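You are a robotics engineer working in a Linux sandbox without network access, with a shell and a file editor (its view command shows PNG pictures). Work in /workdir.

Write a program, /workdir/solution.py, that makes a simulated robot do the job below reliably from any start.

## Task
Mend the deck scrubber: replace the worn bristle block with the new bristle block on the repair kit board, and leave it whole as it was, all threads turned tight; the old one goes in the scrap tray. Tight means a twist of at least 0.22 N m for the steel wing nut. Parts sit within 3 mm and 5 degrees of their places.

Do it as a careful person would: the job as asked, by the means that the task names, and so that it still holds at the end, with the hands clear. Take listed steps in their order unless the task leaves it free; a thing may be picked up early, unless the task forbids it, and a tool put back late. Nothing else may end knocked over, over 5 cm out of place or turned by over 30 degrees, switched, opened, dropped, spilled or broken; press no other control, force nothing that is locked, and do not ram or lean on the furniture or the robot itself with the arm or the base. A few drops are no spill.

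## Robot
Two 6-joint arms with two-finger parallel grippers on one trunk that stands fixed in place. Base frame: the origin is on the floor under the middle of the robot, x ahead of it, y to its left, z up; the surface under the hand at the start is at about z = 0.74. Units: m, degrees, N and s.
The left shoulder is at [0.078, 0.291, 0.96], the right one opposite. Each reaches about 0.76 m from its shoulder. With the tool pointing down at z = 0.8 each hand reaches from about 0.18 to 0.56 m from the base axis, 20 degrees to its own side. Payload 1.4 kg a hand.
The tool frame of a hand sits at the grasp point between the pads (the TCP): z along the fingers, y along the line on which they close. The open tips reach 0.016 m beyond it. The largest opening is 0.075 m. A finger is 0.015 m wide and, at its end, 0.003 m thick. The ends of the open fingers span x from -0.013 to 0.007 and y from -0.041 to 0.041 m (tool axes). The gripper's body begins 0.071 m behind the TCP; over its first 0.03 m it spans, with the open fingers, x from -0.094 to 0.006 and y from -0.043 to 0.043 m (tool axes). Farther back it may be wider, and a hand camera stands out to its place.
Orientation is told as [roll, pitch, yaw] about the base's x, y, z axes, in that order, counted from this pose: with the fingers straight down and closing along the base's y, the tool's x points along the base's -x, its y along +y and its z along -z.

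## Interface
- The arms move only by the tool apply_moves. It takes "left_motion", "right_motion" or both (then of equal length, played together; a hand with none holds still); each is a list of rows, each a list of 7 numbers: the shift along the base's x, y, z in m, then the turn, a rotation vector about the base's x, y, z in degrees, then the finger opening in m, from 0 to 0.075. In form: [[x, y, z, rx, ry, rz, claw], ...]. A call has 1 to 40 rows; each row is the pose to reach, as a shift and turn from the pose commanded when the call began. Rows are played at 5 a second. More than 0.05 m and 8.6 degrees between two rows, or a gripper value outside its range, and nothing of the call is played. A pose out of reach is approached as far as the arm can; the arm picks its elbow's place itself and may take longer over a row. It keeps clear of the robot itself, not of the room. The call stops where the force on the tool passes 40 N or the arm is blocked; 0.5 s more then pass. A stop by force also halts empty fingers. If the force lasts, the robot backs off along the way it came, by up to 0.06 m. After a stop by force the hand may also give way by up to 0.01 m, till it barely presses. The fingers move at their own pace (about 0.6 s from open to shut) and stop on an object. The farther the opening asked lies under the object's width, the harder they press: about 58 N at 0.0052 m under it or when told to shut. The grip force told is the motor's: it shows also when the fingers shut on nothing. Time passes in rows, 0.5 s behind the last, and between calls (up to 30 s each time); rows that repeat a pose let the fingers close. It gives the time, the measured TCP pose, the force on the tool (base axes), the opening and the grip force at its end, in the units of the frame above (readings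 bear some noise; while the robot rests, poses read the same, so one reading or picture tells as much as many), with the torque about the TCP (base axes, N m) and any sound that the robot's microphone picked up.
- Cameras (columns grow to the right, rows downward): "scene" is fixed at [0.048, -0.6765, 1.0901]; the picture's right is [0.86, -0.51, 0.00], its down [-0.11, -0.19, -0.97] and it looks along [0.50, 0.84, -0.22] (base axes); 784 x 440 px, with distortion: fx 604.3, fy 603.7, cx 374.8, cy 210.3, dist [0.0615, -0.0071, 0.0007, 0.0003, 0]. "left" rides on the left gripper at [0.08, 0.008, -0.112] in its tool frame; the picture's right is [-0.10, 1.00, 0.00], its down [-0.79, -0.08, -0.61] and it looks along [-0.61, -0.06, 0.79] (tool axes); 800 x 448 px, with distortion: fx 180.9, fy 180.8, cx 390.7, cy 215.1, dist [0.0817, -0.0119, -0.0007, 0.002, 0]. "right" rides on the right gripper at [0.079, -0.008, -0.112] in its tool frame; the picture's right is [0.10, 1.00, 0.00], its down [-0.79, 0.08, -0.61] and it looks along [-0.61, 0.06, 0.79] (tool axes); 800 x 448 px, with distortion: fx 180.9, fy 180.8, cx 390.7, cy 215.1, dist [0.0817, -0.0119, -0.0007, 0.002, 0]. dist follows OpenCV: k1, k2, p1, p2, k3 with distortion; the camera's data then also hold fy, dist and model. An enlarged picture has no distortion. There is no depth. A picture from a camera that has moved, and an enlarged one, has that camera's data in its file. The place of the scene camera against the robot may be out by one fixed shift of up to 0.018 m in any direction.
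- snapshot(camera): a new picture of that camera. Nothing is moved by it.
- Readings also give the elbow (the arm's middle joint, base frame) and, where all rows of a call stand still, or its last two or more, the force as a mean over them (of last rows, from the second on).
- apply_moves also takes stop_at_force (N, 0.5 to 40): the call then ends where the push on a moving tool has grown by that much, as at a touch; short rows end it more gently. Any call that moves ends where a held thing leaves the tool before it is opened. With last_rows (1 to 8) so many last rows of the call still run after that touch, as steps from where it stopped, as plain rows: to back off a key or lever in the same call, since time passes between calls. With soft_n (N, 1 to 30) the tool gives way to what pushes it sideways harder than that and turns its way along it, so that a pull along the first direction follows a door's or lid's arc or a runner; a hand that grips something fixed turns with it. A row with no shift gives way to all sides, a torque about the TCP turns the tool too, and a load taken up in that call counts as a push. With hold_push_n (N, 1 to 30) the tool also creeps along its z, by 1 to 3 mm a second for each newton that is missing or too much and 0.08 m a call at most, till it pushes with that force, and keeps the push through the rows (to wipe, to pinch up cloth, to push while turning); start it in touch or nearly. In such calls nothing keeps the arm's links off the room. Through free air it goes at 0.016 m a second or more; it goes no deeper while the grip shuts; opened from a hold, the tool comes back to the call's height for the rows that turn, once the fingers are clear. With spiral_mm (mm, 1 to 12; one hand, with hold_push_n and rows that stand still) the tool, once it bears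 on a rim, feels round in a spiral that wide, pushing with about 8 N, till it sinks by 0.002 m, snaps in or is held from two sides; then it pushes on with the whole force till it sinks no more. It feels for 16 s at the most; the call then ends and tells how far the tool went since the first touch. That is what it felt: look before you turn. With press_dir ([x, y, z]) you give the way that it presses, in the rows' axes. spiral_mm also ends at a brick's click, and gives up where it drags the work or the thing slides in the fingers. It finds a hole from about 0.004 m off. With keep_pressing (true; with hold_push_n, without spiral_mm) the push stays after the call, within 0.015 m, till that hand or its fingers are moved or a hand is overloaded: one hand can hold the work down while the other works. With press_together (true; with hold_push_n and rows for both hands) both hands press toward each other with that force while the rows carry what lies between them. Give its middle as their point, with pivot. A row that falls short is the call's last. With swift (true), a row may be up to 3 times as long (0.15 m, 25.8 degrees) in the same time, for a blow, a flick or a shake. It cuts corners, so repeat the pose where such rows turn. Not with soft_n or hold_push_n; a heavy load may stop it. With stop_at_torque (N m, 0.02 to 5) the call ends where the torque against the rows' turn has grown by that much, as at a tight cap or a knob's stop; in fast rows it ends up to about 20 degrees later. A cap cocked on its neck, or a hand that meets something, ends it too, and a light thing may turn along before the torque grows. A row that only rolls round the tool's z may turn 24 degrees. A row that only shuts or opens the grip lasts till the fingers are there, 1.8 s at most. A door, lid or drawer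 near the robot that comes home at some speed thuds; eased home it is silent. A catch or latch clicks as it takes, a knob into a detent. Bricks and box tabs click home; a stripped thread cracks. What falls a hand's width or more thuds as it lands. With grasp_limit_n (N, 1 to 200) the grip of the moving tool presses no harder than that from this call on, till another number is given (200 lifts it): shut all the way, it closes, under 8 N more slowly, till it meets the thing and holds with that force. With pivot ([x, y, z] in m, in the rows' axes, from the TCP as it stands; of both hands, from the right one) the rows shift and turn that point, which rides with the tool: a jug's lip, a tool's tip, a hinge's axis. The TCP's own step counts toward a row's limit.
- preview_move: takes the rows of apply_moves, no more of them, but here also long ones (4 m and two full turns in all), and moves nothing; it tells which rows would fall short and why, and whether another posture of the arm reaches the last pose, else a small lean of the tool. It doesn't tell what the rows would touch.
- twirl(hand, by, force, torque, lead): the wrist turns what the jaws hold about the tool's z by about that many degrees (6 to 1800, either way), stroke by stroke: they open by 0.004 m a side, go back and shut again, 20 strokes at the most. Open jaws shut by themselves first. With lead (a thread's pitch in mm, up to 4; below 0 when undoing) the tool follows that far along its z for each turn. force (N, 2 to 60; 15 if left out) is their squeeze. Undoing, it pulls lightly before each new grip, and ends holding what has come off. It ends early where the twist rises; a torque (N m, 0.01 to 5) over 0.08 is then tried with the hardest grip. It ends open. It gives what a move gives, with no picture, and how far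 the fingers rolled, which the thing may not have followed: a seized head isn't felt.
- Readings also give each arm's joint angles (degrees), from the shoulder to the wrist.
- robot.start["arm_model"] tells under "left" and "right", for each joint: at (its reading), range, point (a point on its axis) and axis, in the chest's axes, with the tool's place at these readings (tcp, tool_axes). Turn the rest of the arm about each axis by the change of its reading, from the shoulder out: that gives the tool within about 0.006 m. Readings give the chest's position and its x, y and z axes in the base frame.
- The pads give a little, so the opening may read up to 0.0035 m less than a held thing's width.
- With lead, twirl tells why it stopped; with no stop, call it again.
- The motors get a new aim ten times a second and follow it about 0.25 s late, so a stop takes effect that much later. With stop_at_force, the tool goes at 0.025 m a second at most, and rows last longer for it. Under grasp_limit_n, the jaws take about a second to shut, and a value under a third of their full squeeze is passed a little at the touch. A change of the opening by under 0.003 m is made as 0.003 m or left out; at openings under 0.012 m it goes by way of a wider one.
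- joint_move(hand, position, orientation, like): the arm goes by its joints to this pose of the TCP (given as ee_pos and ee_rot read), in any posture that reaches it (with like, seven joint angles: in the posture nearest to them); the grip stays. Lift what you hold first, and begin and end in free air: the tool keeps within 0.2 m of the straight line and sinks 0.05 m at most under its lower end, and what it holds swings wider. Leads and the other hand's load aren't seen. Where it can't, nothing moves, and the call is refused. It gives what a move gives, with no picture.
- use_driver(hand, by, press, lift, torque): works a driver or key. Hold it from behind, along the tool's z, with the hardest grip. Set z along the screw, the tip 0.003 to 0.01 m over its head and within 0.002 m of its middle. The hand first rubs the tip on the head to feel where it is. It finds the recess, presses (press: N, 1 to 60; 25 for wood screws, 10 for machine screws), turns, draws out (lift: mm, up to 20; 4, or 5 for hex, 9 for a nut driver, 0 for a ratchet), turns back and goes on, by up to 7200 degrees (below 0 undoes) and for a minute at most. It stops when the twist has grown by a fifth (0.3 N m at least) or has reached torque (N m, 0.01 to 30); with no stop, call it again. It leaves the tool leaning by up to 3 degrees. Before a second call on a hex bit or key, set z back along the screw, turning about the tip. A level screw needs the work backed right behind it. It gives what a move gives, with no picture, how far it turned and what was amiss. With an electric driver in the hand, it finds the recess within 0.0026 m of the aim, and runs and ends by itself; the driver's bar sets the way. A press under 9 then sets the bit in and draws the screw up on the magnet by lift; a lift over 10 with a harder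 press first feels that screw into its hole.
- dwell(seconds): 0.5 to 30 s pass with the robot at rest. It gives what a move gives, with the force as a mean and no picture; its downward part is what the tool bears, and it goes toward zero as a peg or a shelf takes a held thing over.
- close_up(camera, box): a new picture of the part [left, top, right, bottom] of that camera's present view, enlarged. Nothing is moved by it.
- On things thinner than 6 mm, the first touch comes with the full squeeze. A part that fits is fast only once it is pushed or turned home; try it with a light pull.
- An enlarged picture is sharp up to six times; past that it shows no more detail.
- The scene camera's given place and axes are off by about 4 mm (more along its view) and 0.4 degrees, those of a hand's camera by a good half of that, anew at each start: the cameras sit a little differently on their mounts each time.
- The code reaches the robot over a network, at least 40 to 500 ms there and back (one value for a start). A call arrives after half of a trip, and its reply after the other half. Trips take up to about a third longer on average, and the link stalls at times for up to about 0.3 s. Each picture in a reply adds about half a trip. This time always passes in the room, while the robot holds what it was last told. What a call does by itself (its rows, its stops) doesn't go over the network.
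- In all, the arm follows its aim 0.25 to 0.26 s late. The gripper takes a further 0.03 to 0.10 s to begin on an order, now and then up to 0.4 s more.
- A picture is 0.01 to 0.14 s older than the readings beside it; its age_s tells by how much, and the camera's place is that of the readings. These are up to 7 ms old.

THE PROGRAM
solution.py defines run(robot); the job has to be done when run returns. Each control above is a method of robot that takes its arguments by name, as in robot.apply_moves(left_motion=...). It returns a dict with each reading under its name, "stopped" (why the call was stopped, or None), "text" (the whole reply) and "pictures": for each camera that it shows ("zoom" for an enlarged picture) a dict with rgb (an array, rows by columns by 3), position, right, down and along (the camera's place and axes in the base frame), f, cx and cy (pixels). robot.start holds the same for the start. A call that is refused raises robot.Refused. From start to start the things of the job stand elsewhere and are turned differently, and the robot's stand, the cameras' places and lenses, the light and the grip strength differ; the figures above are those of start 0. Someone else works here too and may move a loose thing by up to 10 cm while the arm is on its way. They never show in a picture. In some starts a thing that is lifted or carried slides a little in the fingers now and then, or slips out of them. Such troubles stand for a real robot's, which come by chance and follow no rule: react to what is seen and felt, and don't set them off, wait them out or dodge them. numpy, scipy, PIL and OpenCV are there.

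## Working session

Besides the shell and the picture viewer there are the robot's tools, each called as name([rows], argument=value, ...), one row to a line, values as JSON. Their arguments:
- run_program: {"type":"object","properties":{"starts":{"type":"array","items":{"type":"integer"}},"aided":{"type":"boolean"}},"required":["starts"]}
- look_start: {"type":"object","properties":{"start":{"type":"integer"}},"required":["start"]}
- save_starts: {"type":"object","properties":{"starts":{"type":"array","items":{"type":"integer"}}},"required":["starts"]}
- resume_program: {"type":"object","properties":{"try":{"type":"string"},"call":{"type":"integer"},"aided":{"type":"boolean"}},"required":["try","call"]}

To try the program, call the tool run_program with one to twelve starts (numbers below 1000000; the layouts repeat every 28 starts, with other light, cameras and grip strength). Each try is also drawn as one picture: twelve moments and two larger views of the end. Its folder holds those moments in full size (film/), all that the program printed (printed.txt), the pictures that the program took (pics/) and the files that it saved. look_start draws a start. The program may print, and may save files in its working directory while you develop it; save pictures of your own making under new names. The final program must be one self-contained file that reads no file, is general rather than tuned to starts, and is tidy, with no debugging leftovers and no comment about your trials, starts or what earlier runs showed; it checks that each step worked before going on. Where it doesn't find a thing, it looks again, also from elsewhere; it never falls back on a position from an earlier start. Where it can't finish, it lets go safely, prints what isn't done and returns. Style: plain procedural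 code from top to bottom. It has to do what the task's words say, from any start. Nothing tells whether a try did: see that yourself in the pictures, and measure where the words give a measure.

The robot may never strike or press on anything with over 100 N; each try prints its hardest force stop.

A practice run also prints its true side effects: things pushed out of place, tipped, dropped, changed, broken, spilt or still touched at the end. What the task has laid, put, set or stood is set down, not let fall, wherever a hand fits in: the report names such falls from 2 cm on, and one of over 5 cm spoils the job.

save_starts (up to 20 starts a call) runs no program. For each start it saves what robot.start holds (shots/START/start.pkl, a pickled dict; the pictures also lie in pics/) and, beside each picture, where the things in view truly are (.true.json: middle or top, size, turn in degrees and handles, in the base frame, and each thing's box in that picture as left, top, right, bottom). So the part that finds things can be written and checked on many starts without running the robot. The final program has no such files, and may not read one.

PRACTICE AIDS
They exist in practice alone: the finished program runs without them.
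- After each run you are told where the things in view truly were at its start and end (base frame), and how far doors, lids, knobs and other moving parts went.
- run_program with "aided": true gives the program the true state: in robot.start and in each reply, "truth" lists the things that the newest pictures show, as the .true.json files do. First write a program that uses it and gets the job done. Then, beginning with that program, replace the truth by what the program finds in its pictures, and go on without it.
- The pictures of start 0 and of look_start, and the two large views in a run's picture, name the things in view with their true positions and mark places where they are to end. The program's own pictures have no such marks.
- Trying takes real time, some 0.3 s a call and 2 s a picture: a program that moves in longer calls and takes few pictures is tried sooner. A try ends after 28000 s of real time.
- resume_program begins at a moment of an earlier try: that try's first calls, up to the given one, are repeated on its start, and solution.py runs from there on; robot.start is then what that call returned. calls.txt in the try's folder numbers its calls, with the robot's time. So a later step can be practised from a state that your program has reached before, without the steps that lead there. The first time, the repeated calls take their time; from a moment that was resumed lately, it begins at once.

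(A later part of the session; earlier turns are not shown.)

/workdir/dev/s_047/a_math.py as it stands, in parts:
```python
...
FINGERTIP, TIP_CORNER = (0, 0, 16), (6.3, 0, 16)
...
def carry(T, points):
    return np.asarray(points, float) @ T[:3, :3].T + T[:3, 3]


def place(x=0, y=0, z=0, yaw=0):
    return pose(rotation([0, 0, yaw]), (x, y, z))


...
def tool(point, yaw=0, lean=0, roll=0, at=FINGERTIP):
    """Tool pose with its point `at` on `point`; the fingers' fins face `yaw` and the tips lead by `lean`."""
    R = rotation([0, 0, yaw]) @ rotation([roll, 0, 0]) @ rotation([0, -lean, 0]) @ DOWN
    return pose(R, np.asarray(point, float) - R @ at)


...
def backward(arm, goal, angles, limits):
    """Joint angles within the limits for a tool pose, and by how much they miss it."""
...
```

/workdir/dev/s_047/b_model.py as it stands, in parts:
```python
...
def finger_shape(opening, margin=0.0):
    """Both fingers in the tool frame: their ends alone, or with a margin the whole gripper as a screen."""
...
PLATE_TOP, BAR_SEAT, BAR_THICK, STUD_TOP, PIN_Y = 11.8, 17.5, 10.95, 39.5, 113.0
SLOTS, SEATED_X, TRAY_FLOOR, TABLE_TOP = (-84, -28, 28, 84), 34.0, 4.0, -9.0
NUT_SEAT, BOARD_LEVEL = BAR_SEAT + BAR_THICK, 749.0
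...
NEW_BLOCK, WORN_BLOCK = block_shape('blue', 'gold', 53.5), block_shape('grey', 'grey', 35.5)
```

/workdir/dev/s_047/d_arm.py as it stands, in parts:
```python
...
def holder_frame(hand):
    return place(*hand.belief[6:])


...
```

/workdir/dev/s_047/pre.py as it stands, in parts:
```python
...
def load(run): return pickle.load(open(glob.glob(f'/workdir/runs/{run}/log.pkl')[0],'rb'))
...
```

View /workdir/runs/048_start50030/film.png

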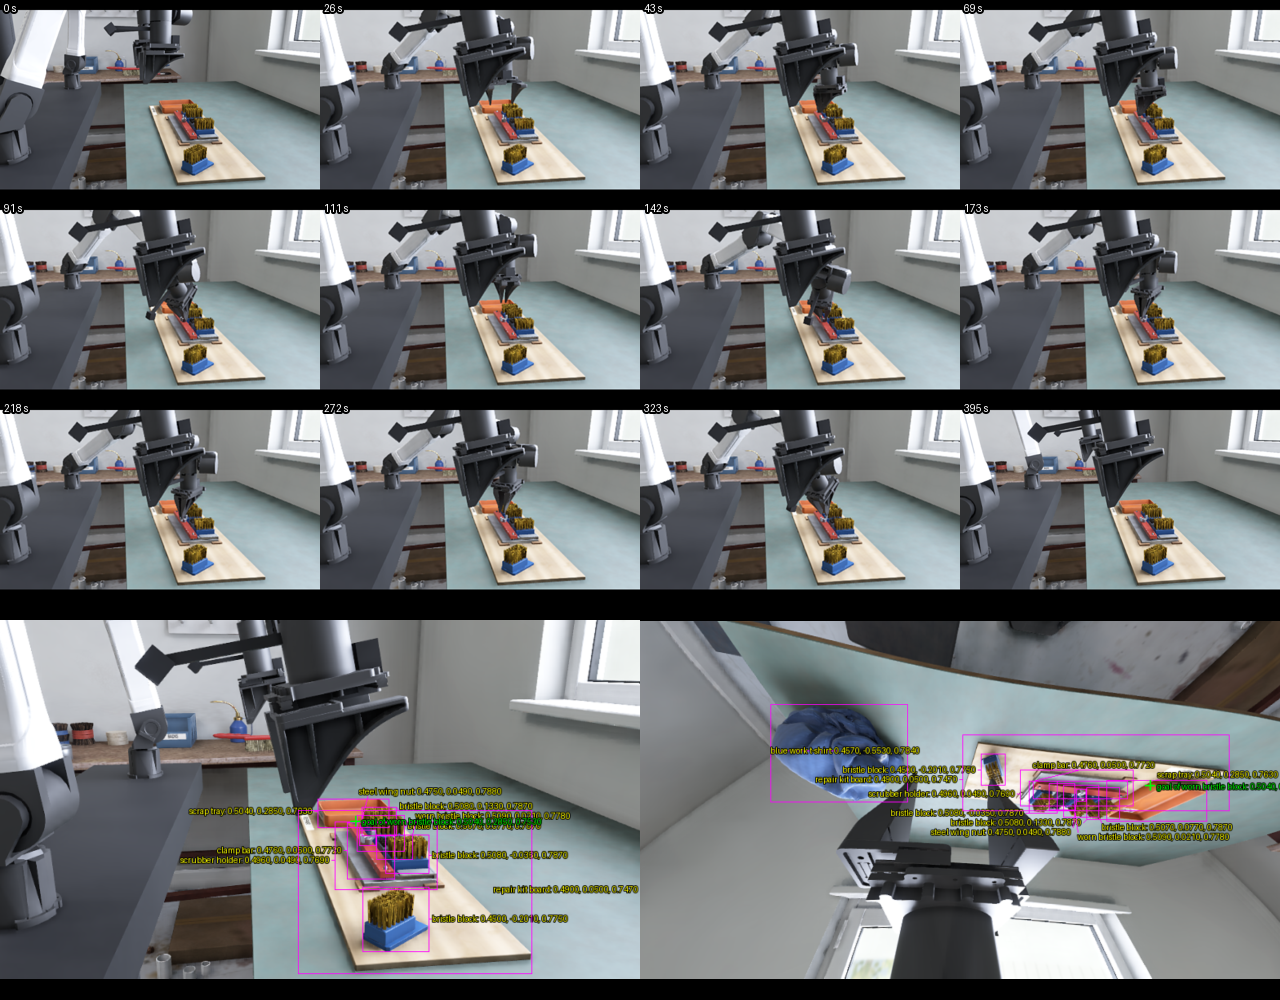

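```bash
cd /workdir/dev/s; python3 - <<'E'
import pickle
s=pickle.load(open('/workdir/shots/0/start.pkl','rb'))
print(s['arm_model']['left']['range'])
R=pickle.load(open('/workdir/runs/048_start50030/raw.pkl','rb'))
for e in R:
    t=e['r']['text']
    if 'reach' in t:
        print(e['call'], [l for l in t.split('\n') if 'reach' in l], e['r']['left_joint angles'])
E
cd /workdir/runs; grep -h "hub_grip from" 04[2-8]_*/notes.txt | cut -c1-230 | awk '{ if ($0 ~ /from [0-9]/) print }' | head -70
```

```text
[[-148.0, 173.0], [-88.0, 118.0], [0.0, 0.0], [2.0, 175.0], [-88.0, 88.0], [2.0, 178.0], [-118.0, 118.0]]
66 ['left hand out of reach, approached as far as the arm can: row 11 (row 11: joint 4 at its end (1 is at the shoulder); short by 0.003 m and 4.0 degrees)'] [39.2, 73.4, 0.0, 33.3, 87.2, 129.2, 104.2]
99 ['left hand out of reach, approached as far as the arm can: row 11 (row 11: joint 4 at its end (1 is at the shoulder); short by 0.003 m and 4.0 degrees)'] [39.5, 73.1, 0.0, 33.7, 86.8, 129.2, 103.3]
132 ['left hand out of reach, approached as far as the arm can: row 10 (row 10: joint 4 at its end (1 is at the shoulder); short by 0.002 m and 3.0 degrees)'] [39.4, 73.3, 0.0, 33.2, 87.2, 129.0, 103.0]
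165 ['left hand out of reach, approached as far as the arm can: row 10 (row 10: joint 4 at its end (1 is at the shoulder); short by 0.003 m and 3.0 degrees)'] [39.2, 73.1, 0.0, 33.2, 87.2, 128.7, 103.1]
198 ['left hand out of reach, approached as far as the arm can: row 10 (row 10: joint 4 at its end (1 is at the shoulder); short by 0.003 m and 3.0 degrees)'] [39.3, 73.2, 0.0, 33.1, 87.3, 128.9, 102.9]
232 ['left hand out of reach, approached as far as the arm can: row 10 (row 10: joint 4 at its end (1 is at the shoulder); short by 0.003 m and 3.0 degrees)'] [39.4, 73.0, 0.0, 33.8, 86.9, 129.1, 102.9]
265 ['left hand out of reach, approached as far as the arm can: row 10 (row 10: joint 4 at its end (1 is at the shoulder); short by 0.002 m and 3.0 degrees)'] [39.5, 73.6, 0.0, 33.2, 87.1, 129.3, 101.3]
stroke STALL hub_grip from 38.72 turned -71.28 level [-0.7   0.22 28.72] t 1083.0 32:32/-0.14/15.5 30:32/0.18/15.5 27:30/0.29/15.5 25:27/0.38/15.5 22:25/0.32/15.5 14:14/0.01/15.5 12:14/0.14/15.5 9:12/0.75/15.5 7:10/0.57/15.5 4:8/0
stroke STALL hub_grip from 38.2 turned -71.8 level [-0.15  0.46 29.19] t 996.7 32:32/0.07/15.7 29:31/0.32/15.7 27:29/0.48/15.7 24:26/0.32/15.7 11:11/-0.14/15.7 9:11/0.30/15.7 6:10/0.48/15.7 4:8/0.61/15.7 1:5/0.63/15.7 -1:3/0.71/15
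stroke hub_grip from 38.22 turned 128.22 level [ 0.51  0.52 28.67] t 91.7 63:63/0.17/15.7 66:65/0.14/15.7 68:66/0.11/15.7
stroke hub_grip from 47.28 turned -62.72 level [-0.88 -0.09 28.59] t 972.5 23:23/-0.08/15.7 21:23/0.30/15.7 18:21/0.51/15.9 16:19/0.66/15.9 13:17/0.61/15.9 11:15/0.60/15.9 8:12/0.58/15.9 6:10/0.76/15.9 3:8/0.86/15.9 1:5/0.67/15.9 
stroke hub_grip from 47.28 turned -62.72 level [-0.88 -0.09 28.59] t 974.1 -20:-15/1.09/17.0 -23:-17/1.07/17.3
stroke hub_grip from 37.22 turned 127.22 level [-0.48  0.12 28.45] t 95.1 69:68/0.09/15.5
stroke STALL hub_grip from 38.07 turned -71.93 level [-0.2   0.71 28.78] t 1119.5 13:13/-0.01/15.6 10:12/0.38/15.7 8:11/0.66/15.7 5:9/0.75/15.7 3:7/0.75/15.7 0:4/0.76/15.9 -2:2/0.78/15.9 -5:-1/0.80/15.9 -7:-2/0.91/15.9 -10:-5/0.95
stroke STALL hub_grip from 43.98 turned -66.02 level [-0.07  0.06 28.45] t 1100.4 19:19/-0.07/15.6 16:18/0.45/15.6 14:17/0.59/15.9 11:15/0.73/15.9 9:13/0.68/15.9 6:10/0.66/15.9 4:8/0.79/15.9 1:5/0.92/15.9 -1:3/0.92/15.9 -4:1/0.84/
stroke STALL hub_grip from 45.87 turned -64.13 level [ 0.48  0.64 28.92] t 1013.0 20:20/-0.04/15.6 18:20/0.32/15.6 15:18/0.45/15.6 13:16/0.54/15.6 10:13/0.62/15.8 8:11/0.77/15.8 5:9/0.64/15.8 3:6/0.67/15.8 0:4/0.77/15.8 -2:1/0.88/
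stroke hub_grip from 38.24 turned 128.24 level [-0.09  0.31 28.54] t 88.1 69:65/0.12/15.5
stroke hub_grip from 40.6 turned -69.4 level [-0.77  0.23 28.81] t 1010.2 16:16/-0.23/15.8 14:16/0.20/15.8 11:14/0.64/15.8 9:12/0.56/15.8 6:10/0.73/15.8 4:8/0.73/15.8 1:5/0.83/15.8 -1:3/0.68/15.8 -4:1/0.72/15.8 -6:-2/0.76/15.8 -9:
stroke STALL hub_grip from 40.6 turned -69.4 level [-0.77  0.23 28.81] t 1011.0 -26:-20/1.17/16.7
stroke hub_grip from 38.3 turned 128.3 level [ 0.23  0.18 28.61] t 87.2 69:67/0.12/15.4
stroke hub_grip from 45.11 turned -64.89 level [-0.04  0.73 28.8 ] t 966.7 15:15/-0.19/15.7 13:15/0.27/15.7 10:13/0.43/15.7 8:10/0.46/15.7 5:8/0.48/15.7 3:7/0.67/16.0 0:4/0.72/16.0 -2:2/0.89/16.0 -5:-1/0.77/16.0 -7:-3/0.84/16.0 -1
stroke STALL hub_grip from 45.11 turned -64.89 level [-0.04  0.73 28.8 ] t 967.5 -22:-17/1.17/17.0
stroke hub_grip from 36.89 turned 126.89 level [-0.56  0.04 28.57] t 94.5 69:68/0.07/15.4
stroke hub_grip from 42.38 turned -67.62 level [-1.5  -0.89 29.29] t 1141.4 20:20/-0.14/15.6 17:20/0.30/15.6 15:18/0.53/15.8 12:16/0.69/15.8 10:13/0.65/15.8 7:11/0.62/15.8 5:8/0.64/15.8 2:6/0.83/15.8 -0:4/0.74/15.8 -3:1/0.76/15.8 
stroke STALL hub_grip from 42.38 turned -67.62 level [-1.5  -0.89 29.29] t 1142.3 -25:-19/1.23/17.4
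stroke hub_grip from 37.46 turned 127.46 level [-0.33  0.48 28.69] t 88.3 69:67/-0.24/15.6
stroke STALL hub_grip from 41.59 turned -68.41 level [-0.66  0.12 28.45] t 1007.2 17:17/-0.16/15.6 14:16/0.25/15.6 12:15/0.50/15.6 9:12/0.55/15.9 7:10/0.61/15.9 4:8/0.63/15.9 2:5/0.73/15.9 -1:3/0.79/15.9 -3:1/0.84/15.9 -6:-2/0.85/
stroke hub_grip from 37.42 turned 127.42 level [-0.53  0.39 28.7 ] t 103.0 69:66/0.07/15.5
stroke STALL hub_grip from 36.33 turned -73.67 level [-0.3   0.51 28.46] t 1211.6 12:12/-0.30/15.5 9:11/0.37/15.8 7:10/0.59/15.8 4:7/0.61/15.8 2:5/0.68/15.8 -1:3/0.69/15.8 -3:0/0.72/15.8 -6:-2/0.74/15.8 -8:-4/0.86/15.8 -11:-7/0.93
stroke STALL hub_grip from 37.96 turned -72.04 level [-0.87 -0.2  28.45] t 1067.1 13:13/0.01/15.7 11:13/0.30/15.7 8:11/0.54/15.7 6:9/0.62/15.7 3:6/0.77/15.9 1:4/0.76/15.9 -2:2/0.80/15.9 -4:-1/0.85/15.9 -7:-3/0.98/16.0 -9:-5/1.02/1
stroke STALL hub_grip from 37.06 turned -72.94 level [-0.46  0.62 29.08] t 1124.8 13:13/-0.16/15.6 10:12/0.18/15.6 8:11/0.77/15.6 5:9/0.57/15.6 3:7/0.66/15.6 0:4/0.69/15.6 -2:2/0.72/15.6 -5:-0/0.72/15.8 -7:-3/0.86/15.8 -10:-5/0.83
stroke hub_grip from 43.15 turned -66.85 level [-0.75  0.08 28.45] t 1224.0 19:19/-0.23/15.6 17:19/0.20/15.6 14:17/0.53/15.6 12:15/0.61/15.9 9:12/0.56/15.9 7:10/0.64/15.9 4:8/0.66/15.9 2:5/0.76/15.9 -1:3/0.74/15.9 -3:1/0.77/15.9 -
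stroke STALL hub_grip from 43.15 turned -66.85 level [-0.75  0.08 28.45] t 1225.0 -24:-19/1.16/17.0
stroke hub_grip from 37.07 turned 127.07 level [-0.59  0.15 28.74] t 95.8 69:68/0.05/15.4
stroke STALL hub_grip from 37.66 turned -72.34 level [-1.29  0.49 28.45] t 1123.0 13:13/0.18/15.7 11:13/0.44/15.7 8:11/0.67/15.7 6:9/0.64/15.7 3:6/0.74/15.8 1:4/0.72/15.8 -2:2/0.86/15.8 -4:-0/0.92/15.8 -7:-3/0.88/15.8 -9:-5/1.00/1
stroke hub_grip from 37.28 turned 127.28 level [-0.85  0.07 28.54] t 104.8 69:67/0.08/15.2
stroke STALL hub_grip from 38.14 turned -71.86 level [-0.15  0.33 28.9 ] t 1235.2 12:12/0.07/15.6 10:12/0.48/15.6 7:10/0.52/15.6 5:8/0.61/15.6 2:5/0.63/15.6 -0:3/0.76/15.6 -3:1/0.83/15.6 -5:-2/0.75/15.6 -8:-4/1.00/16.0 -10:-6/0.83
stroke hub_grip from 42.89 turned -67.11 level [-0.8   0.13 28.45] t 999.7 15:15/-0.03/15.5 13:15/0.18/15.5 10:14/0.52/15.5 8:12/0.59/15.5 5:9/0.77/15.5 3:7/0.76/15.5 0:5/0.67/15.7 -2:3/0.78/15.7 -5:0/0.87/15.7 -7:-2/0.95/15.7 -10
stroke STALL hub_grip from 42.89 turned -67.11 level [-0.8   0.13 28.45] t 1000.6 -25:-18/1.29/16.0
stroke hub_grip from 37.3 turned 127.3 level [ 0.05  0.61 28.77] t 99.5 69:67/0.01/15.3
stroke STALL hub_grip from 38.75 turned -71.25 level [-0.31  0.71 28.8 ] t 1170.3 14:14/-0.06/15.6 12:14/0.38/15.6 9:12/0.52/15.6 7:10/0.76/15.6 4:7/0.62/15.6 2:5/0.74/15.6 -1:3/0.75/15.6 -3:1/0.82/15.9 -6:-1/0.80/15.9 -8:-4/0.89/
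stroke hub_grip from 37.67 turned 127.67 level [-1.13 -0.46 28.88] t 91.9 69:67/0.14/15.6
stroke hub_grip from 46.23 turned -63.77 level [-0.61 -0.09 29.32] t 1115.7 23:23/-0.11/15.6 21:23/0.41/15.6 18:21/0.67/16.0 16:19/0.57/16.0 13:17/0.67/16.0 11:15/0.61/16.0 8:12/0.64/16.0 6:10/0.76/16.0 3:8/0.72/16.0 1:5/0.90/16.0
stroke hub_grip from 46.23 turned -63.77 level [-0.61 -0.09 29.32] t 1117.2 -21:-15/1.06/17.2 -24:-17/1.14/17.6
stroke hub_grip from 38.29 turned 128.29 level [-0.17  0.3  29.01] t 98.3 69:64/0.17/15.5
stroke STALL hub_grip from 39.84 turned -70.16 level [-1.14 -0.09 28.85] t 1153.6 16:16/-0.10/15.8 13:15/0.24/15.8 11:14/0.49/15.8 8:11/0.54/15.8 6:9/0.58/15.8 3:7/0.67/15.8 1:5/0.69/15.8 -2:2/0.80/15.8 -4:-0/0.80/15.8 -7:-3/0.92/
stroke hub_grip from 36.93 turned 126.93 level [-0.57  0.06 28.86] t 95.3 60:60/0.30/15.6 63:61/0.28/15.6 65:63/0.84/16.0 68:64/0.73/16.0 69:64/0.56/16.0
stroke hub_grip from 36.93 turned 126.93 level [-0.57  0.06 28.86] t 97.0 72:64/0.63/16.0 74:64/0.68/16.0
stroke STALL hub_grip from 43.07 turned -66.93 level [-0.82 -0.14 28.45] t 1100.0 20:20/-0.05/15.6 17:19/0.38/15.6 15:17/0.45/16.0 12:15/0.54/16.0 10:13/0.73/16.0 7:11/0.74/16.0 5:9/0.68/16.0 2:6/0.73/16.0 -0:3/0.79/16.0 -3:1/0.93
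stroke hub_grip from 38.63 turned 128.63 level [ 0.61  0.65 28.5 ] t 94.3 69:67/0.16/15.4
stroke hub_grip from 42.85 turned -67.15 level [-0.63  0.12 28.45] t 1110.5 20:20/-0.18/15.7 17:19/0.25/15.7 15:17/0.47/15.7 12:15/0.74/15.7 10:13/0.62/15.7 7:11/0.62/15.7 5:8/0.67/15.7 2:6/0.68/15.7 -0:3/0.78/16.0 -3:1/0.99/16.0 
stroke STALL hub_grip from 42.85 turned -67.15 level [-0.63  0.12 28.45] t 1111.3 -25:-19/1.20/17.6
stroke STALL hub_grip from 36.25 turned -73.75 level [-0.38  0.41 28.45] t 1092.7 11:11/0.14/15.6 8:10/0.38/15.6 6:9/0.79/15.6 3:7/0.74/15.6 1:4/0.75/15.6 -2:2/0.78/15.6 -4:-1/0.80/15.9 -7:-3/0.89/15.9 -9:-5/0.91/15.9 -12:-8/0.94/
stroke hub_grip from 42.67 turned -67.33 level [-0.31  0.49 28.7 ] t 1039.7 19:19/-0.08/15.6 17:19/0.24/15.6 14:17/0.37/15.8 12:15/0.69/15.8 9:13/0.50/15.8 7:10/0.51/15.8 4:7/0.66/15.8 2:5/0.64/15.8 -1:3/0.68/15.8 -3:1/0.82/16.1 -
stroke STALL hub_grip from 42.67 turned -67.33 level [-0.31  0.49 28.7 ] t 1041.4 -25:-19/1.13/17.2 -27:-22/1.19/17.2
stroke STALL hub_grip from 38.88 turned -71.12 level [-0.51  0.13 28.65] t 1354.7 34:34/0.04/15.6 31:33/0.36/15.6 29:31/0.24/15.6 26:28/0.29/15.6 14:14/0.01/15.6 12:14/0.45/15.6 9:13/0.47/15.6 7:10/0.65/15.6 4:8/0.71/15.6 2:5/0.74
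stroke STALL hub_grip from 40.24 turned -69.76 level [-0.72  0.5  28.85] t 1103.2 17:17/-0.16/15.6 15:16/0.37/15.7 12:15/0.48/15.7 10:13/0.58/15.9 7:10/0.60/15.9 5:8/0.61/15.9 2:6/0.67/15.9 -0:3/0.77/15.9 -3:1/0.94/15.9 -5:-1/0.79
stroke hub_grip from 37.97 turned 127.97 level [-0.56  0.2  28.65] t 115.3 69:67/0.15/15.5
stroke hub_grip from 44.33 turned -65.67 level [-0.27  0.14 28.82] t 1295.8 20:20/-0.13/15.8 18:20/0.25/15.8 15:18/0.50/15.8 13:16/0.51/15.8 10:14/0.55/15.8 8:11/0.77/15.8 5:9/0.73/15.8 3:7/0.63/15.8 0:4/0.87/15.8 -2:2/0.75/15.8 -
stroke STALL hub_grip from 44.33 turned -65.67 level [-0.27  0.14 28.82] t 1298.0 -22:-16/1.06/17.0 -25:-18/1.26/17.0
stroke hub_grip from 36.67 turned 126.67 level [-0.45  0.03 28.7 ] t 102.0 60:60/0.24/15.8 62:60/0.32/15.8 65:62/0.71/15.8 67:62/0.88/15.8 69:62/0.79/15.8
stroke hub_grip from 36.67 turned 126.67 level [-0.45  0.03 28.7 ] t 103.8 72:61/0.45/15.8 74:61/0.06/15.5
stroke STALL hub_grip from 40.1 turned -69.9 level [-0.55 -0.36 28.45] t 1141.5 15:15/-0.06/15.5 13:15/0.43/15.8 10:13/0.57/15.8 8:11/0.65/15.8 5:9/0.68/15.8 3:7/0.62/15.8 0:4/0.72/15.8 -2:2/0.76/15.8 -5:-0/0.94/15.8 -7:-3/0.89/15
stroke hub_grip from 37.03 turned 127.03 level [-0.39  0.35 28.45] t 92.6 69:67/0.07/15.5
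stroke hub_grip from 42.63 turned -67.37 level [-1.17 -0.12 29.01] t 1056.0 21:21/-0.07/15.8 18:20/0.20/15.8 16:19/0.46/15.8 13:16/0.63/15.8 11:14/0.66/15.8 8:12/0.65/16.0 6:9/0.72/16.0 3:7/0.73/16.0 1:5/0.79/16.0 -2:2/0.83/16.0 -
stroke STALL hub_grip from 42.63 turned -67.37 level [-1.17 -0.12 29.01] t 1056.9 -24:-19/1.31/17.5
stroke STALL hub_grip from 37.48 turned -72.52 level [-0.32  0.07 28.74] t 1121.6 31:31/-0.03/15.6 29:30/0.35/15.6 26:28/0.40/15.6 24:26/0.31/15.7 7:7/0.27/15.7 5:6/0.39/15.6 2:5/0.74/15.7 -0:3/0.74/15.7 -3:1/0.76/15.7 -5:-2/0.86/
stroke hub_grip from 37.47 turned 127.47 level [-0.97 -0.11 28.73] t 100.7 69:67/0.14/15.5
stroke hub_grip from 45.57 turned -64.43 level [-0.35  0.7  29.1 ] t 1194.6 22:22/0.01/15.8 19:21/0.20/15.8 17:20/0.43/15.8 14:18/0.55/15.8 12:15/0.79/16.0 9:13/0.59/15.8 7:11/0.68/15.8 4:8/0.68/16.0 2:6/0.70/16.0 -1:4/0.93/16.0 -
stroke STALL hub_grip from 45.57 turned -64.43 level [-0.35  0.7  29.1 ] t 1195.6 -22:-16/1.19/17.0
stroke hub_grip from 36.86 turned 126.86 level [-0.86 -0.06 28.5 ] t 110.2 69:68/0.09/15.4
stroke STALL hub_grip from 41.4 turned -68.6 level [-0.49  0.32 28.45] t 1211.1 17:17/-0.13/15.7 15:17/0.35/15.7 12:16/0.57/15.7 10:13/0.79/15.7 7:11/0.74/15.7 5:9/0.89/15.7 2:6/0.76/15.7 -0:4/0.76/15.7 -3:1/0.83/15.7 -5:-1/0.90/1
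stroke hub_grip from 37.65 turned 127.65 level [-0.13  0.68 28.56] t 106.1 69:67/0.13/15.4
stroke STALL hub_grip from 39.22 turned -70.78 level [-0.1   0.28 28.51] t 1229.0 14:14/-0.07/15.6 12:14/0.25/15.6 9:12/0.55/15.8 7:10/0.55/15.8 4:8/0.65/15.8 2:5/0.70/15.8 -1:3/0.75/15.8 -3:1/0.75/15.8 -6:-1/0.82/15.8 -8:-4/0.83/
stroke hub_grip from 36.47 turned 126.47 level [ 0.08  0.34 28.59] t 97.2 63:63/0.22/15.6 65:63/0.23/15.6 68:63/0.31/15.6 69:64/0.44/15.8
stroke hub_grip from 36.47 turned 126.47 level [ 0.08  0.34 28.59] t 98.9 72:64/0.43/15.8 74:65/0.45/15.8
stroke hub_grip from 37.1 turned 127.1 level [-0.21  0.28 28.7 ] t 144.8 62:62/0.31/15.6 64:62/0.55/15.6 67:62/0.54/15.6 69:63/0.58/15.6
```

```bash
cd /workdir/dev/s; cat a_math.py; cat f9_run.py; cat x_dbg.py; cat pre.py
```

```text
from contextlib import suppress
from types import SimpleNamespace

import cv2
import numpy as np
from scipy.optimize import linprog
from scipy.spatial import ConvexHull
from scipy.spatial.transform import Rotation


class Trouble(Exception):
    """A step did not work."""


# ---------------------------------------------------------------- poses

DOWN = np.diag([-1.0, 1.0, -1.0])
FINGERTIP, TIP_CORNER = (0, 0, 16), (6.3, 0, 16)


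def rotation(vector):
    return Rotation.from_rotvec(vector, degrees=True).as_matrix()


def rotation_vector(matrix):
    return Rotation.from_matrix(matrix).as_rotvec(degrees=True)


def pose(matrix=np.eye(3), point=(0, 0, 0)):
    result = np.eye(4)
    result[:3, :3], result[:3, 3] = matrix, point
    return result


def inverse(T):
    return pose(T[:3, :3].T, -T[:3, :3].T @ T[:3, 3])


def carry(T, points):
    return np.asarray(points, float) @ T[:3, :3].T + T[:3, 3]


def place(x=0, y=0, z=0, yaw=0):
    return pose(rotation([0, 0, yaw]), (x, y, z))


def raised(T, height):
    return place(z=height) @ T


def level(T, height):
    return place(*T[:2, 3], height, heading(T))


def twist(six):
    return pose(rotation(six[3:]), six[:3])


def untwist(T):
    return np.r_[T[:3, 3], rotation_vector(T[:3, :3])]


def difference(A, B):
    """Shift and turn that lead from pose A to pose B, in the outer frame."""
    return np.r_[B[:3, 3] - A[:3, 3], rotation_vector(B[:3, :3] @ A[:3, :3].T)]


def moved(T, six):
    return pose(rotation(six[3:]) @ T[:3, :3], T[:3, 3] + six[:3])


def heading(T):
    return np.degrees(np.arctan2(T[1, 0], T[0, 0]))


def wrap(angle, period=360):
    return (angle + period / 2) % period - period / 2


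def square(matrix):
    u, _, vt = np.linalg.svd(matrix)
    return u @ vt


def tool(point, yaw=0, lean=0, roll=0, at=FINGERTIP):
    """Tool pose with its point `at` on `point`; the fingers' fins face `yaw` and the tips lead by `lean`."""
    R = rotation([0, 0, yaw]) @ rotation([roll, 0, 0]) @ rotation([0, -lean, 0]) @ DOWN
    return pose(R, np.asarray(point, float) - R @ at)


def attitude(T):
    """A tool pose as fingertip, tilt and yaw, which can be blended."""
    x, y, z, w = Rotation.from_matrix(T[:3, :3] @ DOWN).as_quat()
    yaw = wrap(2 * np.degrees(np.arctan2(z, w)))
    return np.r_[carry(T, FINGERTIP), rotation_vector(rotation([0, 0, -yaw]) @ T[:3, :3] @ DOWN)[:2], yaw]


def from_attitude(six):
    R = rotation([0, 0, six[5]]) @ rotation([*six[3:5], 0]) @ DOWN
    return pose(R, six[:3] - R @ FINGERTIP)


# ---------------------------------------------------------------- arm kinematics

JOINTS = [0, 1, 3, 4, 5, 6]


def arm_model(start, name):
    model = start['arm_model'][name]
    chest = pose(square(np.array(start['chest axes']).T), np.array(start['chest position']) * 1000)
    axes = np.array(model['axis'])[JOINTS] @ chest[:3, :3].T
    return SimpleNamespace(
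        rest=np.array(model['at'])[JOINTS], limits=np.array(model['range'])[JOINTS],
        points=carry(chest, np.array(model['point'])[JOINTS] * 1000), axes=axes / np.linalg.norm(axes, axis=1)[:, None],
        tool=chest @ pose(square(np.array(model['tool_axes']).T), np.array(model['tcp']) * 1000))


def forward(arm, angles):
    """Tool pose at these joint angles, and its change per degree of each joint."""
    T, axes, points = np.eye(4), [], []
    for R, axis, point in zip(rotation(arm.axes * (angles - arm.rest)[:, None]), arm.axes, arm.points):
        axes.append(T[:3, :3] @ axis)
        points.append(carry(T, point))
        T = T @ pose(R, point - R @ point)
    T = T @ arm.tool
    return T, np.vstack([np.radians(np.cross(axes, T[:3, 3] - points)).T, np.transpose(axes)])


def backward(arm, goal, angles, limits):
    """Joint angles within the limits for a tool pose, and by how much they miss it."""
    weight = np.array([1, 1, 1, 3, 3, 3])
    for _ in range(40):
        T, J = forward(arm, angles)
        miss = difference(T, goal) * weight
        if np.linalg.norm(miss) < 0.01:
            break
        J = J * weight[:, None]
        step = np.linalg.solve(J.T @ J + 0.003 * np.eye(6), J.T @ miss)
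        angles = np.clip(angles + step * min(1, 20 / np.abs(step).max()), *limits.T)
    return angles, np.linalg.norm(miss)


# ---------------------------------------------------------------- the job

def get_ready(job):
    """Find the scrubber with both hands, and the slot with the worn block."""
    new_part(job, 'board', BOARD, place())
    new_part(job, 'holder', HOLDER, place(), True)
    new_part(job, 'clamp bar', BAR, place(z=BAR_SEAT), True)
    new_part(job, 'wing nut', NUT, place(z=NUT_SEAT))
    new_part(job, 'scrap tray', TRAY, place(20, 220)).lost = True
    new_part(job, 'new block', NEW_BLOCK, place(20, -220)).lost = True
    for slot in SLOTS:
        new_part(job, slot, NEW_BLOCK, place(SEATED_X, slot, PLATE_TOP), True)
    for hand in job.hands:
        park(hand)
    for hand in job.hands:
        jaws(hand, 75)
        calibrate(hand)
        view = find_holder(hand)
        if not job.slot:
            job.slot = worn_slot(view)
            new_part(job, 'worn block', WORN_BLOCK, job.parts.pop(job.slot).pose, True)
        park(hand)
    job.nut_hand = choose_nut_hand(job)
    note('nut hand', job.nut_hand.name, job.nut_lean)  # DBG


def attempt(job, step):
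    """Do a step with one hand while the other keeps away. After a mishap it starts over from what is then seen."""
    hand = job.right if step is fit_new_block else job.nut_hand if step in (take_nut_off, put_nut_back) else job.left
    for tries_left in range(6, -1, -1):
        try:
            park(job.left if hand is job.right else job.right)
            if hand.lost:
                find_holder(hand)
            return step(job)
        except Trouble as trouble:
            note('TROUBLE', trouble, job.reply['time'])  # DBG
            checkpoint(job, 'trouble%d' % CALLS[0])  # DBG
            let_go(hand)
            if not tries_left:
                raise
            print('Taking up the step again, because %s.' % trouble)


def run(robot):
    job = SimpleNamespace(robot=robot, reply=robot.start, parts={}, slot=None, stand=STAND, regrip=False,
                          nut_middle=np.array([0, 0, NUT_SEAT]), nut_angle=-90, turned=0, effort=None)
    job.left, job.right = job.hands = new_hand(job, 'left', 1), new_hand(job, 'right', -1)
    steps = [take_nut_off, take_bar_off, scrap_worn_block, fit_new_block, put_bar_back, put_nut_back]
    job = resumed(robot, job); steps = steps[job.next:]  # DBG
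    try:
        if not RESUME:  # DBG
         get_ready(job)
        while steps:
            note('=====', steps[0].__name__, job.reply['time'])  # DBG
            attempt(job, steps[0])
            job.next += 1; checkpoint(job, steps[0].__name__)  # DBG
            steps.pop(0)
    except Trouble as trouble:
        note('GIVEN UP', trouble)  # DBG
        print('Not done, because %s: %s.' % (trouble, ', '.join(step.__name__.replace('_', ' ') for step in steps)))
    except Exception: dump(); raise  # DBG
    for hand in job.hands:
        with suppress(Trouble):
            park(hand)
    dump()  # DBG


import pickle
np.set_printoptions(precision=2, suppress=True, linewidth=170)
LOG = []; RAW = []; CALLS = [0]; RESUME = None
NOTES = open('notes.txt', 'w') if 'glob' not in dir() else None
def note(*a):
    print(*[(round(float(v), 2) if isinstance(v, (float, np.floating)) else v) for v in a], file=NOTES, flush=True)
def record(hand, view, tag='', over={}, score=None):
    job = hand.job
    if 'png' not in view: view['png'] = cv2.imencode('.jpg', view['rgb'], [cv2.IMWRITE_JPEG_QUALITY, 97, cv2.IMWRITE_JPEG_SAMPLING_FACTOR, cv2.IMWRITE_JPEG_SAMPLING_FACTOR_444])[1]
    parts = {k: (over.get(k, true_pose(hand) @ hand.held if p is hand.load else p.pose).copy(), p.fixed) for k, p in job.parts.items()}
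    LOG.append(dict(tag=tag, hand=hand.name, png=view['png'], view={k: view[k] for k in ('f', 'cx', 'cy', 'frame', 'position', 'right', 'down', 'along') if k in view}, mount=hand.mount, w=opening(hand),
                    score=view.get('score', 0) if score is None else score, parts=parts, t=job.reply['time'], load=hand.load and hand.load.name, call=CALLS[0]))
    print('      #%d c%d t%.0f' % (len(LOG) - 1, CALLS[0], job.reply['time']), file=NOTES, flush=True)
def raw(hand):
    r = hand.job.reply
    RAW.append(dict(hand=hand.name, call=CALLS[0], cmd=hand.command.copy(), r={k: v for k, v in r.items() if k not in ('pictures', 'truth')}))
    if r.get('sound') or r['stopped'] and 'torque' not in r['stopped']: note('EVENT', CALLS[0], r['time'], r.get('sound'), r['stopped'])
def dump():
    pickle.dump(RAW, open('raw.pkl', 'wb')); pickle.dump(LOG, open('log.pkl', 'wb'))
def scene_shot(job, P, w, tag):
    if not hasattr(job, 'sc'): job.sc = {k: v for k, v in job.robot.snapshot(camera='scene')['pictures']['scene'].items() if k != 'rgb'}
    c = carry(inverse(camera_pose(job.sc)) @ holder_frame(job.left), P); u, v = project(job.sc, c); k = job.sc['f'] * w / c[2] / 2
    r = job.robot.close_up(camera='scene', box=[int(x) for x in (max(0, u - k), max(0, v - k * .56), min(784, u + k), min(440, v + k * .56))])
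    job.n = getattr(job, 'n', 0) + 1
    cv2.imwrite(f's{job.n:03d}_{tag}.png', r['pictures']['zoom']['rgb'][..., ::-1]); return r
def show(hand, tag=''):
    r = hand.job.reply; n = hand.name; R = holder_frame(hand)[:3, :3]
    note(tag, 't', r['time'], 'tip', carry(true_pose(hand), FINGERTIP), 'yaw', wrap(heading(true_pose(hand)) + 180), 'lag', R.T @ difference(read_pose(hand), hand.command)[:3], 'F', R.T @ r[n + '_ft_force'], 'w', opening(hand), r[n + '_finger_force'], r['stopped'] or '', r.get('sound') or '')
class Counting:
    def __init__(self, robot): self.r = robot; self.Refused = robot.Refused; self.start = robot.start
    def __getattr__(self, name):
        def call(**k):
            CALLS[0] += 1
            if CALLS[0] > 1350: note('TROUBLE call cap'); raise RuntimeError('call cap')
            return getattr(self.r, name)(**k)
        return call
def checkpoint(job, tag):
    robot, reply = job.robot, job.reply; job.robot = None; job.reply = {k: v for k, v in reply.items() if k != 'pictures'}
    funs = [getattr(h, 'put_away', None) for h in job.hands]
    for h, fn in zip(job.hands, funs): h.put_away = fn and fn.__name__
    pickle.dump((job, CALLS[0]), open(f'cp_{tag}.pkl', 'wb')); job.robot, job.reply = robot, reply
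    for h, fn in zip(job.hands, funs): h.put_away = fn
    note('CHECKPOINT', tag, 'call', CALLS[0], 't', reply['time'])
INJECT = None; DROP = {}
def inject(hand, name=None):
    if not INJECT: return
    job = hand.job
    if not DROP:
        rng = np.random.default_rng(int(abs(np.sum(job.robot.start['pictures']['scene']['rgb'][::7, ::7].astype(int)))) + INJECT[0] if 'pictures' in job.robot.start and 'scene' in job.robot.start['pictures'] else INJECT[0])
        for n_, (p, lo, hi) in INJECT[1].items(): DROP[n_] = int(rng.integers(lo, hi + 1)) if rng.random() < p else -1
        note('DROP PLAN', DROP)
    name = name or hand.load.name
    if name in DROP:
        DROP[name] -= 1
        if DROP[name] == -1:
            note('INJECTED DROP', name, untwist(hand.load.pose))
            w = (opening(hand) + 6) / 1000
            job.robot.apply_moves(**{hand.name + '_motion': [[0] * 6 + [w]] * 3})
            job.reply = job.robot.apply_moves(**{hand.name + '_motion': [[0] * 7] * 4})
def resumed(robot, job):
    if not RESUME:
        job.robot = Counting(robot); job.next = 0
        return job
    job, CALLS[0] = pickle.load(open(f'/workdir/runs/{RESUME[0]}/cp_{RESUME[1]}.pkl', 'rb')); job.robot = Counting(robot)
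    job.parts['board'].shape = BOARD; job.parts['wing nut'].shape = NUT
    for h in job.hands: h.put_away = getattr(h, 'put_away', None) and globals()[h.put_away]
    note('restored', job.reply['time'], robot.start['time']); return job
def tru(job, name, cam='scene'):
    r = job.robot.snapshot(camera=cam)
    return [(carry(inverse(holder_frame(job.left)), np.array(t['centre']) * 1000), t['yaw'], t.get('tilt')) for t in r['truth'] if t['name'] == name]


import glob, sys, time, json
for f in ['a_math.py','b_model.py','c_vision.py','d_arm.py','e_find.py']+sorted(glob.glob('/workdir/dev/s/f[0-9]_*.py'))+['x_dbg.py']:
    exec(open(f if f[0]=='/' else '/workdir/dev/s/'+f).read())
def load(run): return pickle.load(open(glob.glob(f'/workdir/runs/{run}/log.pkl')[0],'rb'))
def view_of(e):
    v=dict(e['view']); v['rgb']=cv2.imdecode(e['png'],1); return v
def shape_of(k): return {'holder':HOLDER,'board':BOARD,'clamp bar':BAR,'wing nut':NUT,'worn block':WORN_BLOCK,'scrap tray':TRAY}.get(k,NEW_BLOCK)
def scene_of(e,frame=None,without=None):
    frame=e['view']['frame'] if frame is None else frame
    return [(shape_of(k),frame@p[0]) for k,p in e['parts'].items() if k!=without]+[(finger_shape(e['w'],1.5),e['mount'])]
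def draw(view, scene, scale=1):
    im = cv2.resize(view['rgb'][..., ::-1], None, fx=scale, fy=scale, interpolation=cv2.INTER_CUBIC)
    for i, (shape, T) in enumerate(scene):
        if shape is TRAY: shape=[solid(b.points) for b in shape]
        if not any(b.edges for b in shape): continue
        P, _ = outline(view, shape, T, scene[:i] + scene[i + 1:], gap=3)
        col = [(0, 255, 0), (255, 255, 0), (255, 0, 255), (0, 255, 255)][i % 4]
        for u, v in (project(view, carry(T, P)) + 0.5) * scale - 0.5:
            im[int(round(v)):int(round(v)) + scale, int(round(u)):int(round(u)) + scale] = col
    return im
def sheet(ims,cols,out='/tmp/m.png',width=None):
    ims=list(ims); width=width or ims[0].shape[1]; h=int(ims[0].shape[0]*width/ims[0].shape[1])
    ims=[cv2.resize(i,(width,h),interpolation=cv2.INTER_AREA) for i in ims]
    while len(ims)%cols: ims.append(np.zeros_like(ims[0]))
    cv2.imwrite(out,np.vstack([np.hstack(ims[i:i+cols]) for i in range(0,len(ims),cols)]))
def label(im,t):
    im=np.ascontiguousarray(im); cv2.putText(im,str(t),(3,16),0,0.55,(0,0,0),3); cv2.putText(im,str(t),(3,16),0,0.55,(0,255,255),1); return im
```

```bash
cd /workdir/dev/s; cat > t18.py <<'E'
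exec(open('/workdir/dev/s/pre.py').read())
from scipy.optimize import minimize
job,_=pickle.load(open('/workdir/runs/048_start50030/cp_trouble75.pkl','rb'))
hand=job.left; print(hand.belief, job.nut_middle)
def gap(A,B):
    # signed separation along best face normal / sample approximation
    P=A; best=-1e9
    from scipy.spatial import ConvexHull
    D=(A[:,None]-B[None]).reshape(-1,3); h=ConvexHull(D)
    return h.equations[:,3].max()
blocks=[carry(place(SEATED_X,s,PLATE_TOP),b.points) for s in (-28,28) for b in NEW_BLOCK[1:]]
def hg(a,lean,roll): return place(0,0,NUT_SEAT,yaw=a)@tool((-2,0,2),0,lean,roll,at=TIP_CORNER)
for lean,roll in ((40,0),(40,-4),(40,4),(40,-8),(35,0),(35,-4),(30,0),(30,-4),(25,0)):
    out=[]
    for a in (37,50,60,65,70,75,80):
        T=hg(a,lean,roll); w=22 if a==37 else 15.4
        g=min(gap(carry(T,f.points),b) for f in finger_shape(w,0.001) for b in blocks)
        j,miss=backward(hand.arm,holder_frame(hand)@T,np.array([39,60,60,60,120,90.]),hand.arm.limits+[-10,10]); j=j-hand.belief[:6]
        out.append('%d: %4.1f e%2.0f p%2.0f r%3.0f%s'%(a,g,j[2],j[3],j[5],'!' if miss>.5 else ' '))
    print(lean,roll,' | '.join(out))
E
python3 t18.py; cat f0_carry.py
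```

```text
[  0.    -0.03   0.24  -3.86   0.51   1.56 492.09  48.83 746.31   0.21] [ 0.08  0.34 28.62]
40 0 37:  0.9 e75 p46 r 71  | 50:  4.1 e59 p64 r 88  | 60:  3.0 e42 p81 r101  | 65:  2.3 e28 p92 r107  | 70:  1.5 e21 p98 r113! | 75:  0.0 e21 p96 r118! | 80: -2.5 e21 p96 r124!
40 -4 37:  3.3 e82 p38 r 71  | 50:  6.6 e68 p56 r 88  | 60:  5.5 e54 p71 r101  | 65:  4.8 e45 p79 r108  | 70:  4.0 e34 p89 r114  | 75:  2.6 e 3 p102 r120! | 80:  0.1 e25 p95 r125!
40 4 37: -1.6 e67 p53 r 71  | 50:  1.6 e48 p74 r 88  | 60:  0.5 e14 p98 r100  | 65: -0.2 e20 p97 r106! | 70: -1.1 e20 p96 r112! | 75: -2.6 e20 p96 r117! | 80: -5.2 e20 p95 r122!
40 -8 37:  4.4 e88 p31 r 71  | 50:  7.1 e76 p48 r 88  | 60:  6.3 e64 p62 r102  | 65:  5.7 e56 p70 r108  | 70:  5.0 e48 p78 r115  | 75:  5.0 e37 p88 r121  | 80:  2.7 e14 p102 r126!
35 0 37:  0.4 e72 p48 r 70  | 50:  3.1 e59 p64 r 86  | 60:  2.1 e46 p77 r 98  | 65:  1.4 e36 p85 r104  | 70:  0.6 e21 p96 r110  | 75: -0.5 e21 p98 r115! | 80: -2.3 e21 p97 r120!
35 -4 37:  2.9 e79 p41 r 70  | 50:  5.1 e68 p55 r 86  | 60:  3.0 e57 p68 r 98  | 65:  2.4 e51 p74 r104  | 70:  1.7 e43 p81 r110  | 75:  1.4 e33 p90 r116  | 80:  0.3 e11 p102 r122!
30 0 37: -0.3 e69 p51 r 69  | 50:  2.2 e59 p64 r 84  | 60:  1.1 e48 p74 r 95  | 65: -0.2 e42 p80 r101  | 70: -1.5 e34 p87 r107  | 75: -1.9 e21 p96 r112  | 80: -2.3 e30 p93 r117!
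30 -4 37:  2.3 e77 p43 r 69  | 50:  2.6 e68 p55 r 84  | 60:  0.1 e60 p65 r 96  | 65: -0.8 e55 p70 r101  | 70: -0.6 e49 p76 r107  | 75:  0.5 e43 p82 r113  | 80:  0.3 e36 p88 r118 
25 0 37: -1.3 e66 p54 r 68  | 50:  1.3 e58 p64 r 82  | 60: -1.8 e50 p72 r 93  | 65: -3.3 e46 p77 r 99  | 70: -4.2 e41 p81 r104  | 75: -2.9 e36 p86 r109  | 80: -2.4 e29 p92 r114 
# ---------------------------------------------------------------- carrying

def take(hand, part, grip, box, spread, put_away=None):
    """Note that the hand holds a part by this grip, how to see it there, and how to get rid of it after a mishap."""
    hand.load, hand.width, hand.grip, hand.held, part.fixed = part, opening(hand), grip, inverse(grip), False
    hand.box, hand.spread, hand.put_away = box, spread, put_away


def holding(hand, T):
    """The tool pose that has the held part at T. A part that has swung far in the fingers stays aslant, above T."""
    swing = rotation_vector((hand.grip @ hand.held)[:3, :3])
    slant = pose(rotation(swing * max(0, 1 - 10 / (np.linalg.norm(swing) + 1e-9))))
    return raised(T @ slant, -carry(slant, corners(hand.load.shape))[:, 2].min()) @ inverse(hand.held)


def see_load(hand):
    """Measure how the part sits in the fingers; it may have slid down or swung about them."""
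    part, view, now = hand.load, picture(hand, hand.box), true_pose(hand)
    T, score = see(hand, view, part, around(now @ hand.held, 2), hand.spread)
    if score < 0.5:
        tip = place(*FINGERTIP)
        swings = [tip @ pose(rotation([0, angle, 0])) @ inverse(tip) for angle in range(-30, 31, 15)]
        guesses = [raised(now @ swing @ hand.held, -drop) for swing in swings for drop in (0, 5, 10, 16)]
        T = see(hand, view, part, [T] + guesses, hand.spread)[0]
        T, score = see(hand, view, part, around(T, 2) + [raised(T, 3), raised(T, -3)], hand.spread)
    if score < 0.3:
        raise Trouble('the %s does not show in the fingers' % part.name)
    note('   held', part.name, untwist(inverse(now @ hand.held) @ T), 'all', untwist(hand.grip @ inverse(now) @ T), 'w', opening(hand), 'at', T[:3, 3], score)  # DBG
    if score > 0.43 or np.linalg.norm(T[:3, 3] - part.pose[:3, 3]) > 8:
        hand.held = inverse(now) @ T
    part.pose = now @ hand.held


def check_grip(hand):
    """A part that has slid far in the fingers cannot be fitted; it has to be put down and taken anew."""
    slip = np.abs(untwist(hand.grip @ hand.held))
    if abs(opening(hand) - hand.width) > 1.2 or slip[:3].max() > 9 or slip[3:].max() > 15:
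        raise Trouble('the %s has slid in the fingers' % hand.load.name)


def lift(hand, height):
    """Raise the held part, level, until all of it is about this high; under a load the joints trail by a good deal."""
    part, goal = hand.load, level(hand.load.pose, height)
    for _ in range(5):
        move(hand, holding(hand, goal), step=4)
        align(hand, picture(hand, WORK_VIEW))
        see_load(hand)
        if carry(part.pose, corners(part.shape))[:, 2].min() > height - 3.5:
            return
        correct(hand, 0.7)
    raise Trouble('the %s does not come up' % part.name)


def haul(hand, *places):
    """Carry the held part through these poses in short legs, with an eye on it; go back a leg if it meets anything."""
    part = hand.load
    for T in places:
        legs = [leg @ inverse(hand.grip) for leg in way(hand, level(part.pose, T[2, 3]) @ hand.grip, T @ hand.grip, 30)]
        for number, leg in enumerate(legs, 1 - len(legs)):
            before = hand.goal
            inject(hand)  # DBG
            if move(hand, holding(hand, leg), step=15) or np.linalg.norm(shortfall(hand)[:2]) > 10:
                show(hand, 'MET')  # DBG
                move(hand, before)
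                raise Trouble('the %s has met something on its way' % part.name)
            correct(hand, 0.3)
            if number % 2 == 0:
                see_load(hand)


def lower(hand):
    """Go down until the held part bears on something, then ease the push."""
    pushes = []
    for _ in range(22):
        stopped = move(hand, raised(hand.goal, -3))
        pushes.append(hand.job.reply[hand.name + '_ft_force'][2])
        if stopped or pushes[-1] > max(pushes[0], 0) + 7 or difference(read_pose(hand), hand.command)[2] < -5:
            break
    show(hand, 'lowered %s' % pushes)  # DBG
    move(hand, raised(hand.goal, 0 if stopped else 2.5))


def set_down(hand, spot, claw):
    part = hand.load
    hand.trim[2], hand.put_away = 0, None
    move(hand, holding(hand, raised(spot, 8)), step=5)
    lower(hand)
    note('   set down', part.name, untwist(part.pose))  # DBG
    part.pose = level(part.pose, spot[2, 3])
    release(hand, claw, 55)
    T, score = see(hand, picture(hand, WORK_VIEW), part, around(part.pose, 4), (5, 5, 5, 2, 2, 8))
    if score < 0.33 or np.linalg.norm(T[:3, 3] - part.pose[:3, 3]) > 16:
        raise lose(part, 'does not lie where it was put')


def let_go(hand):
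    """After a mishap: put away what the hand holds, or at least put it down, then open the hand and take it up."""
    with suppress(Trouble):
        if hand.load and hand.put_away:
            hand.put_away(hand.job)
    with suppress(Trouble):
        if hand.load:
            hand.load.lost, hand.trim[2] = True, 0
            lower(hand)
    hand.load = None
    if hand.claw == 0:
        jaws(hand, min(opening(hand) + 10, 75))
    with suppress(Trouble):
        rise(hand)
```

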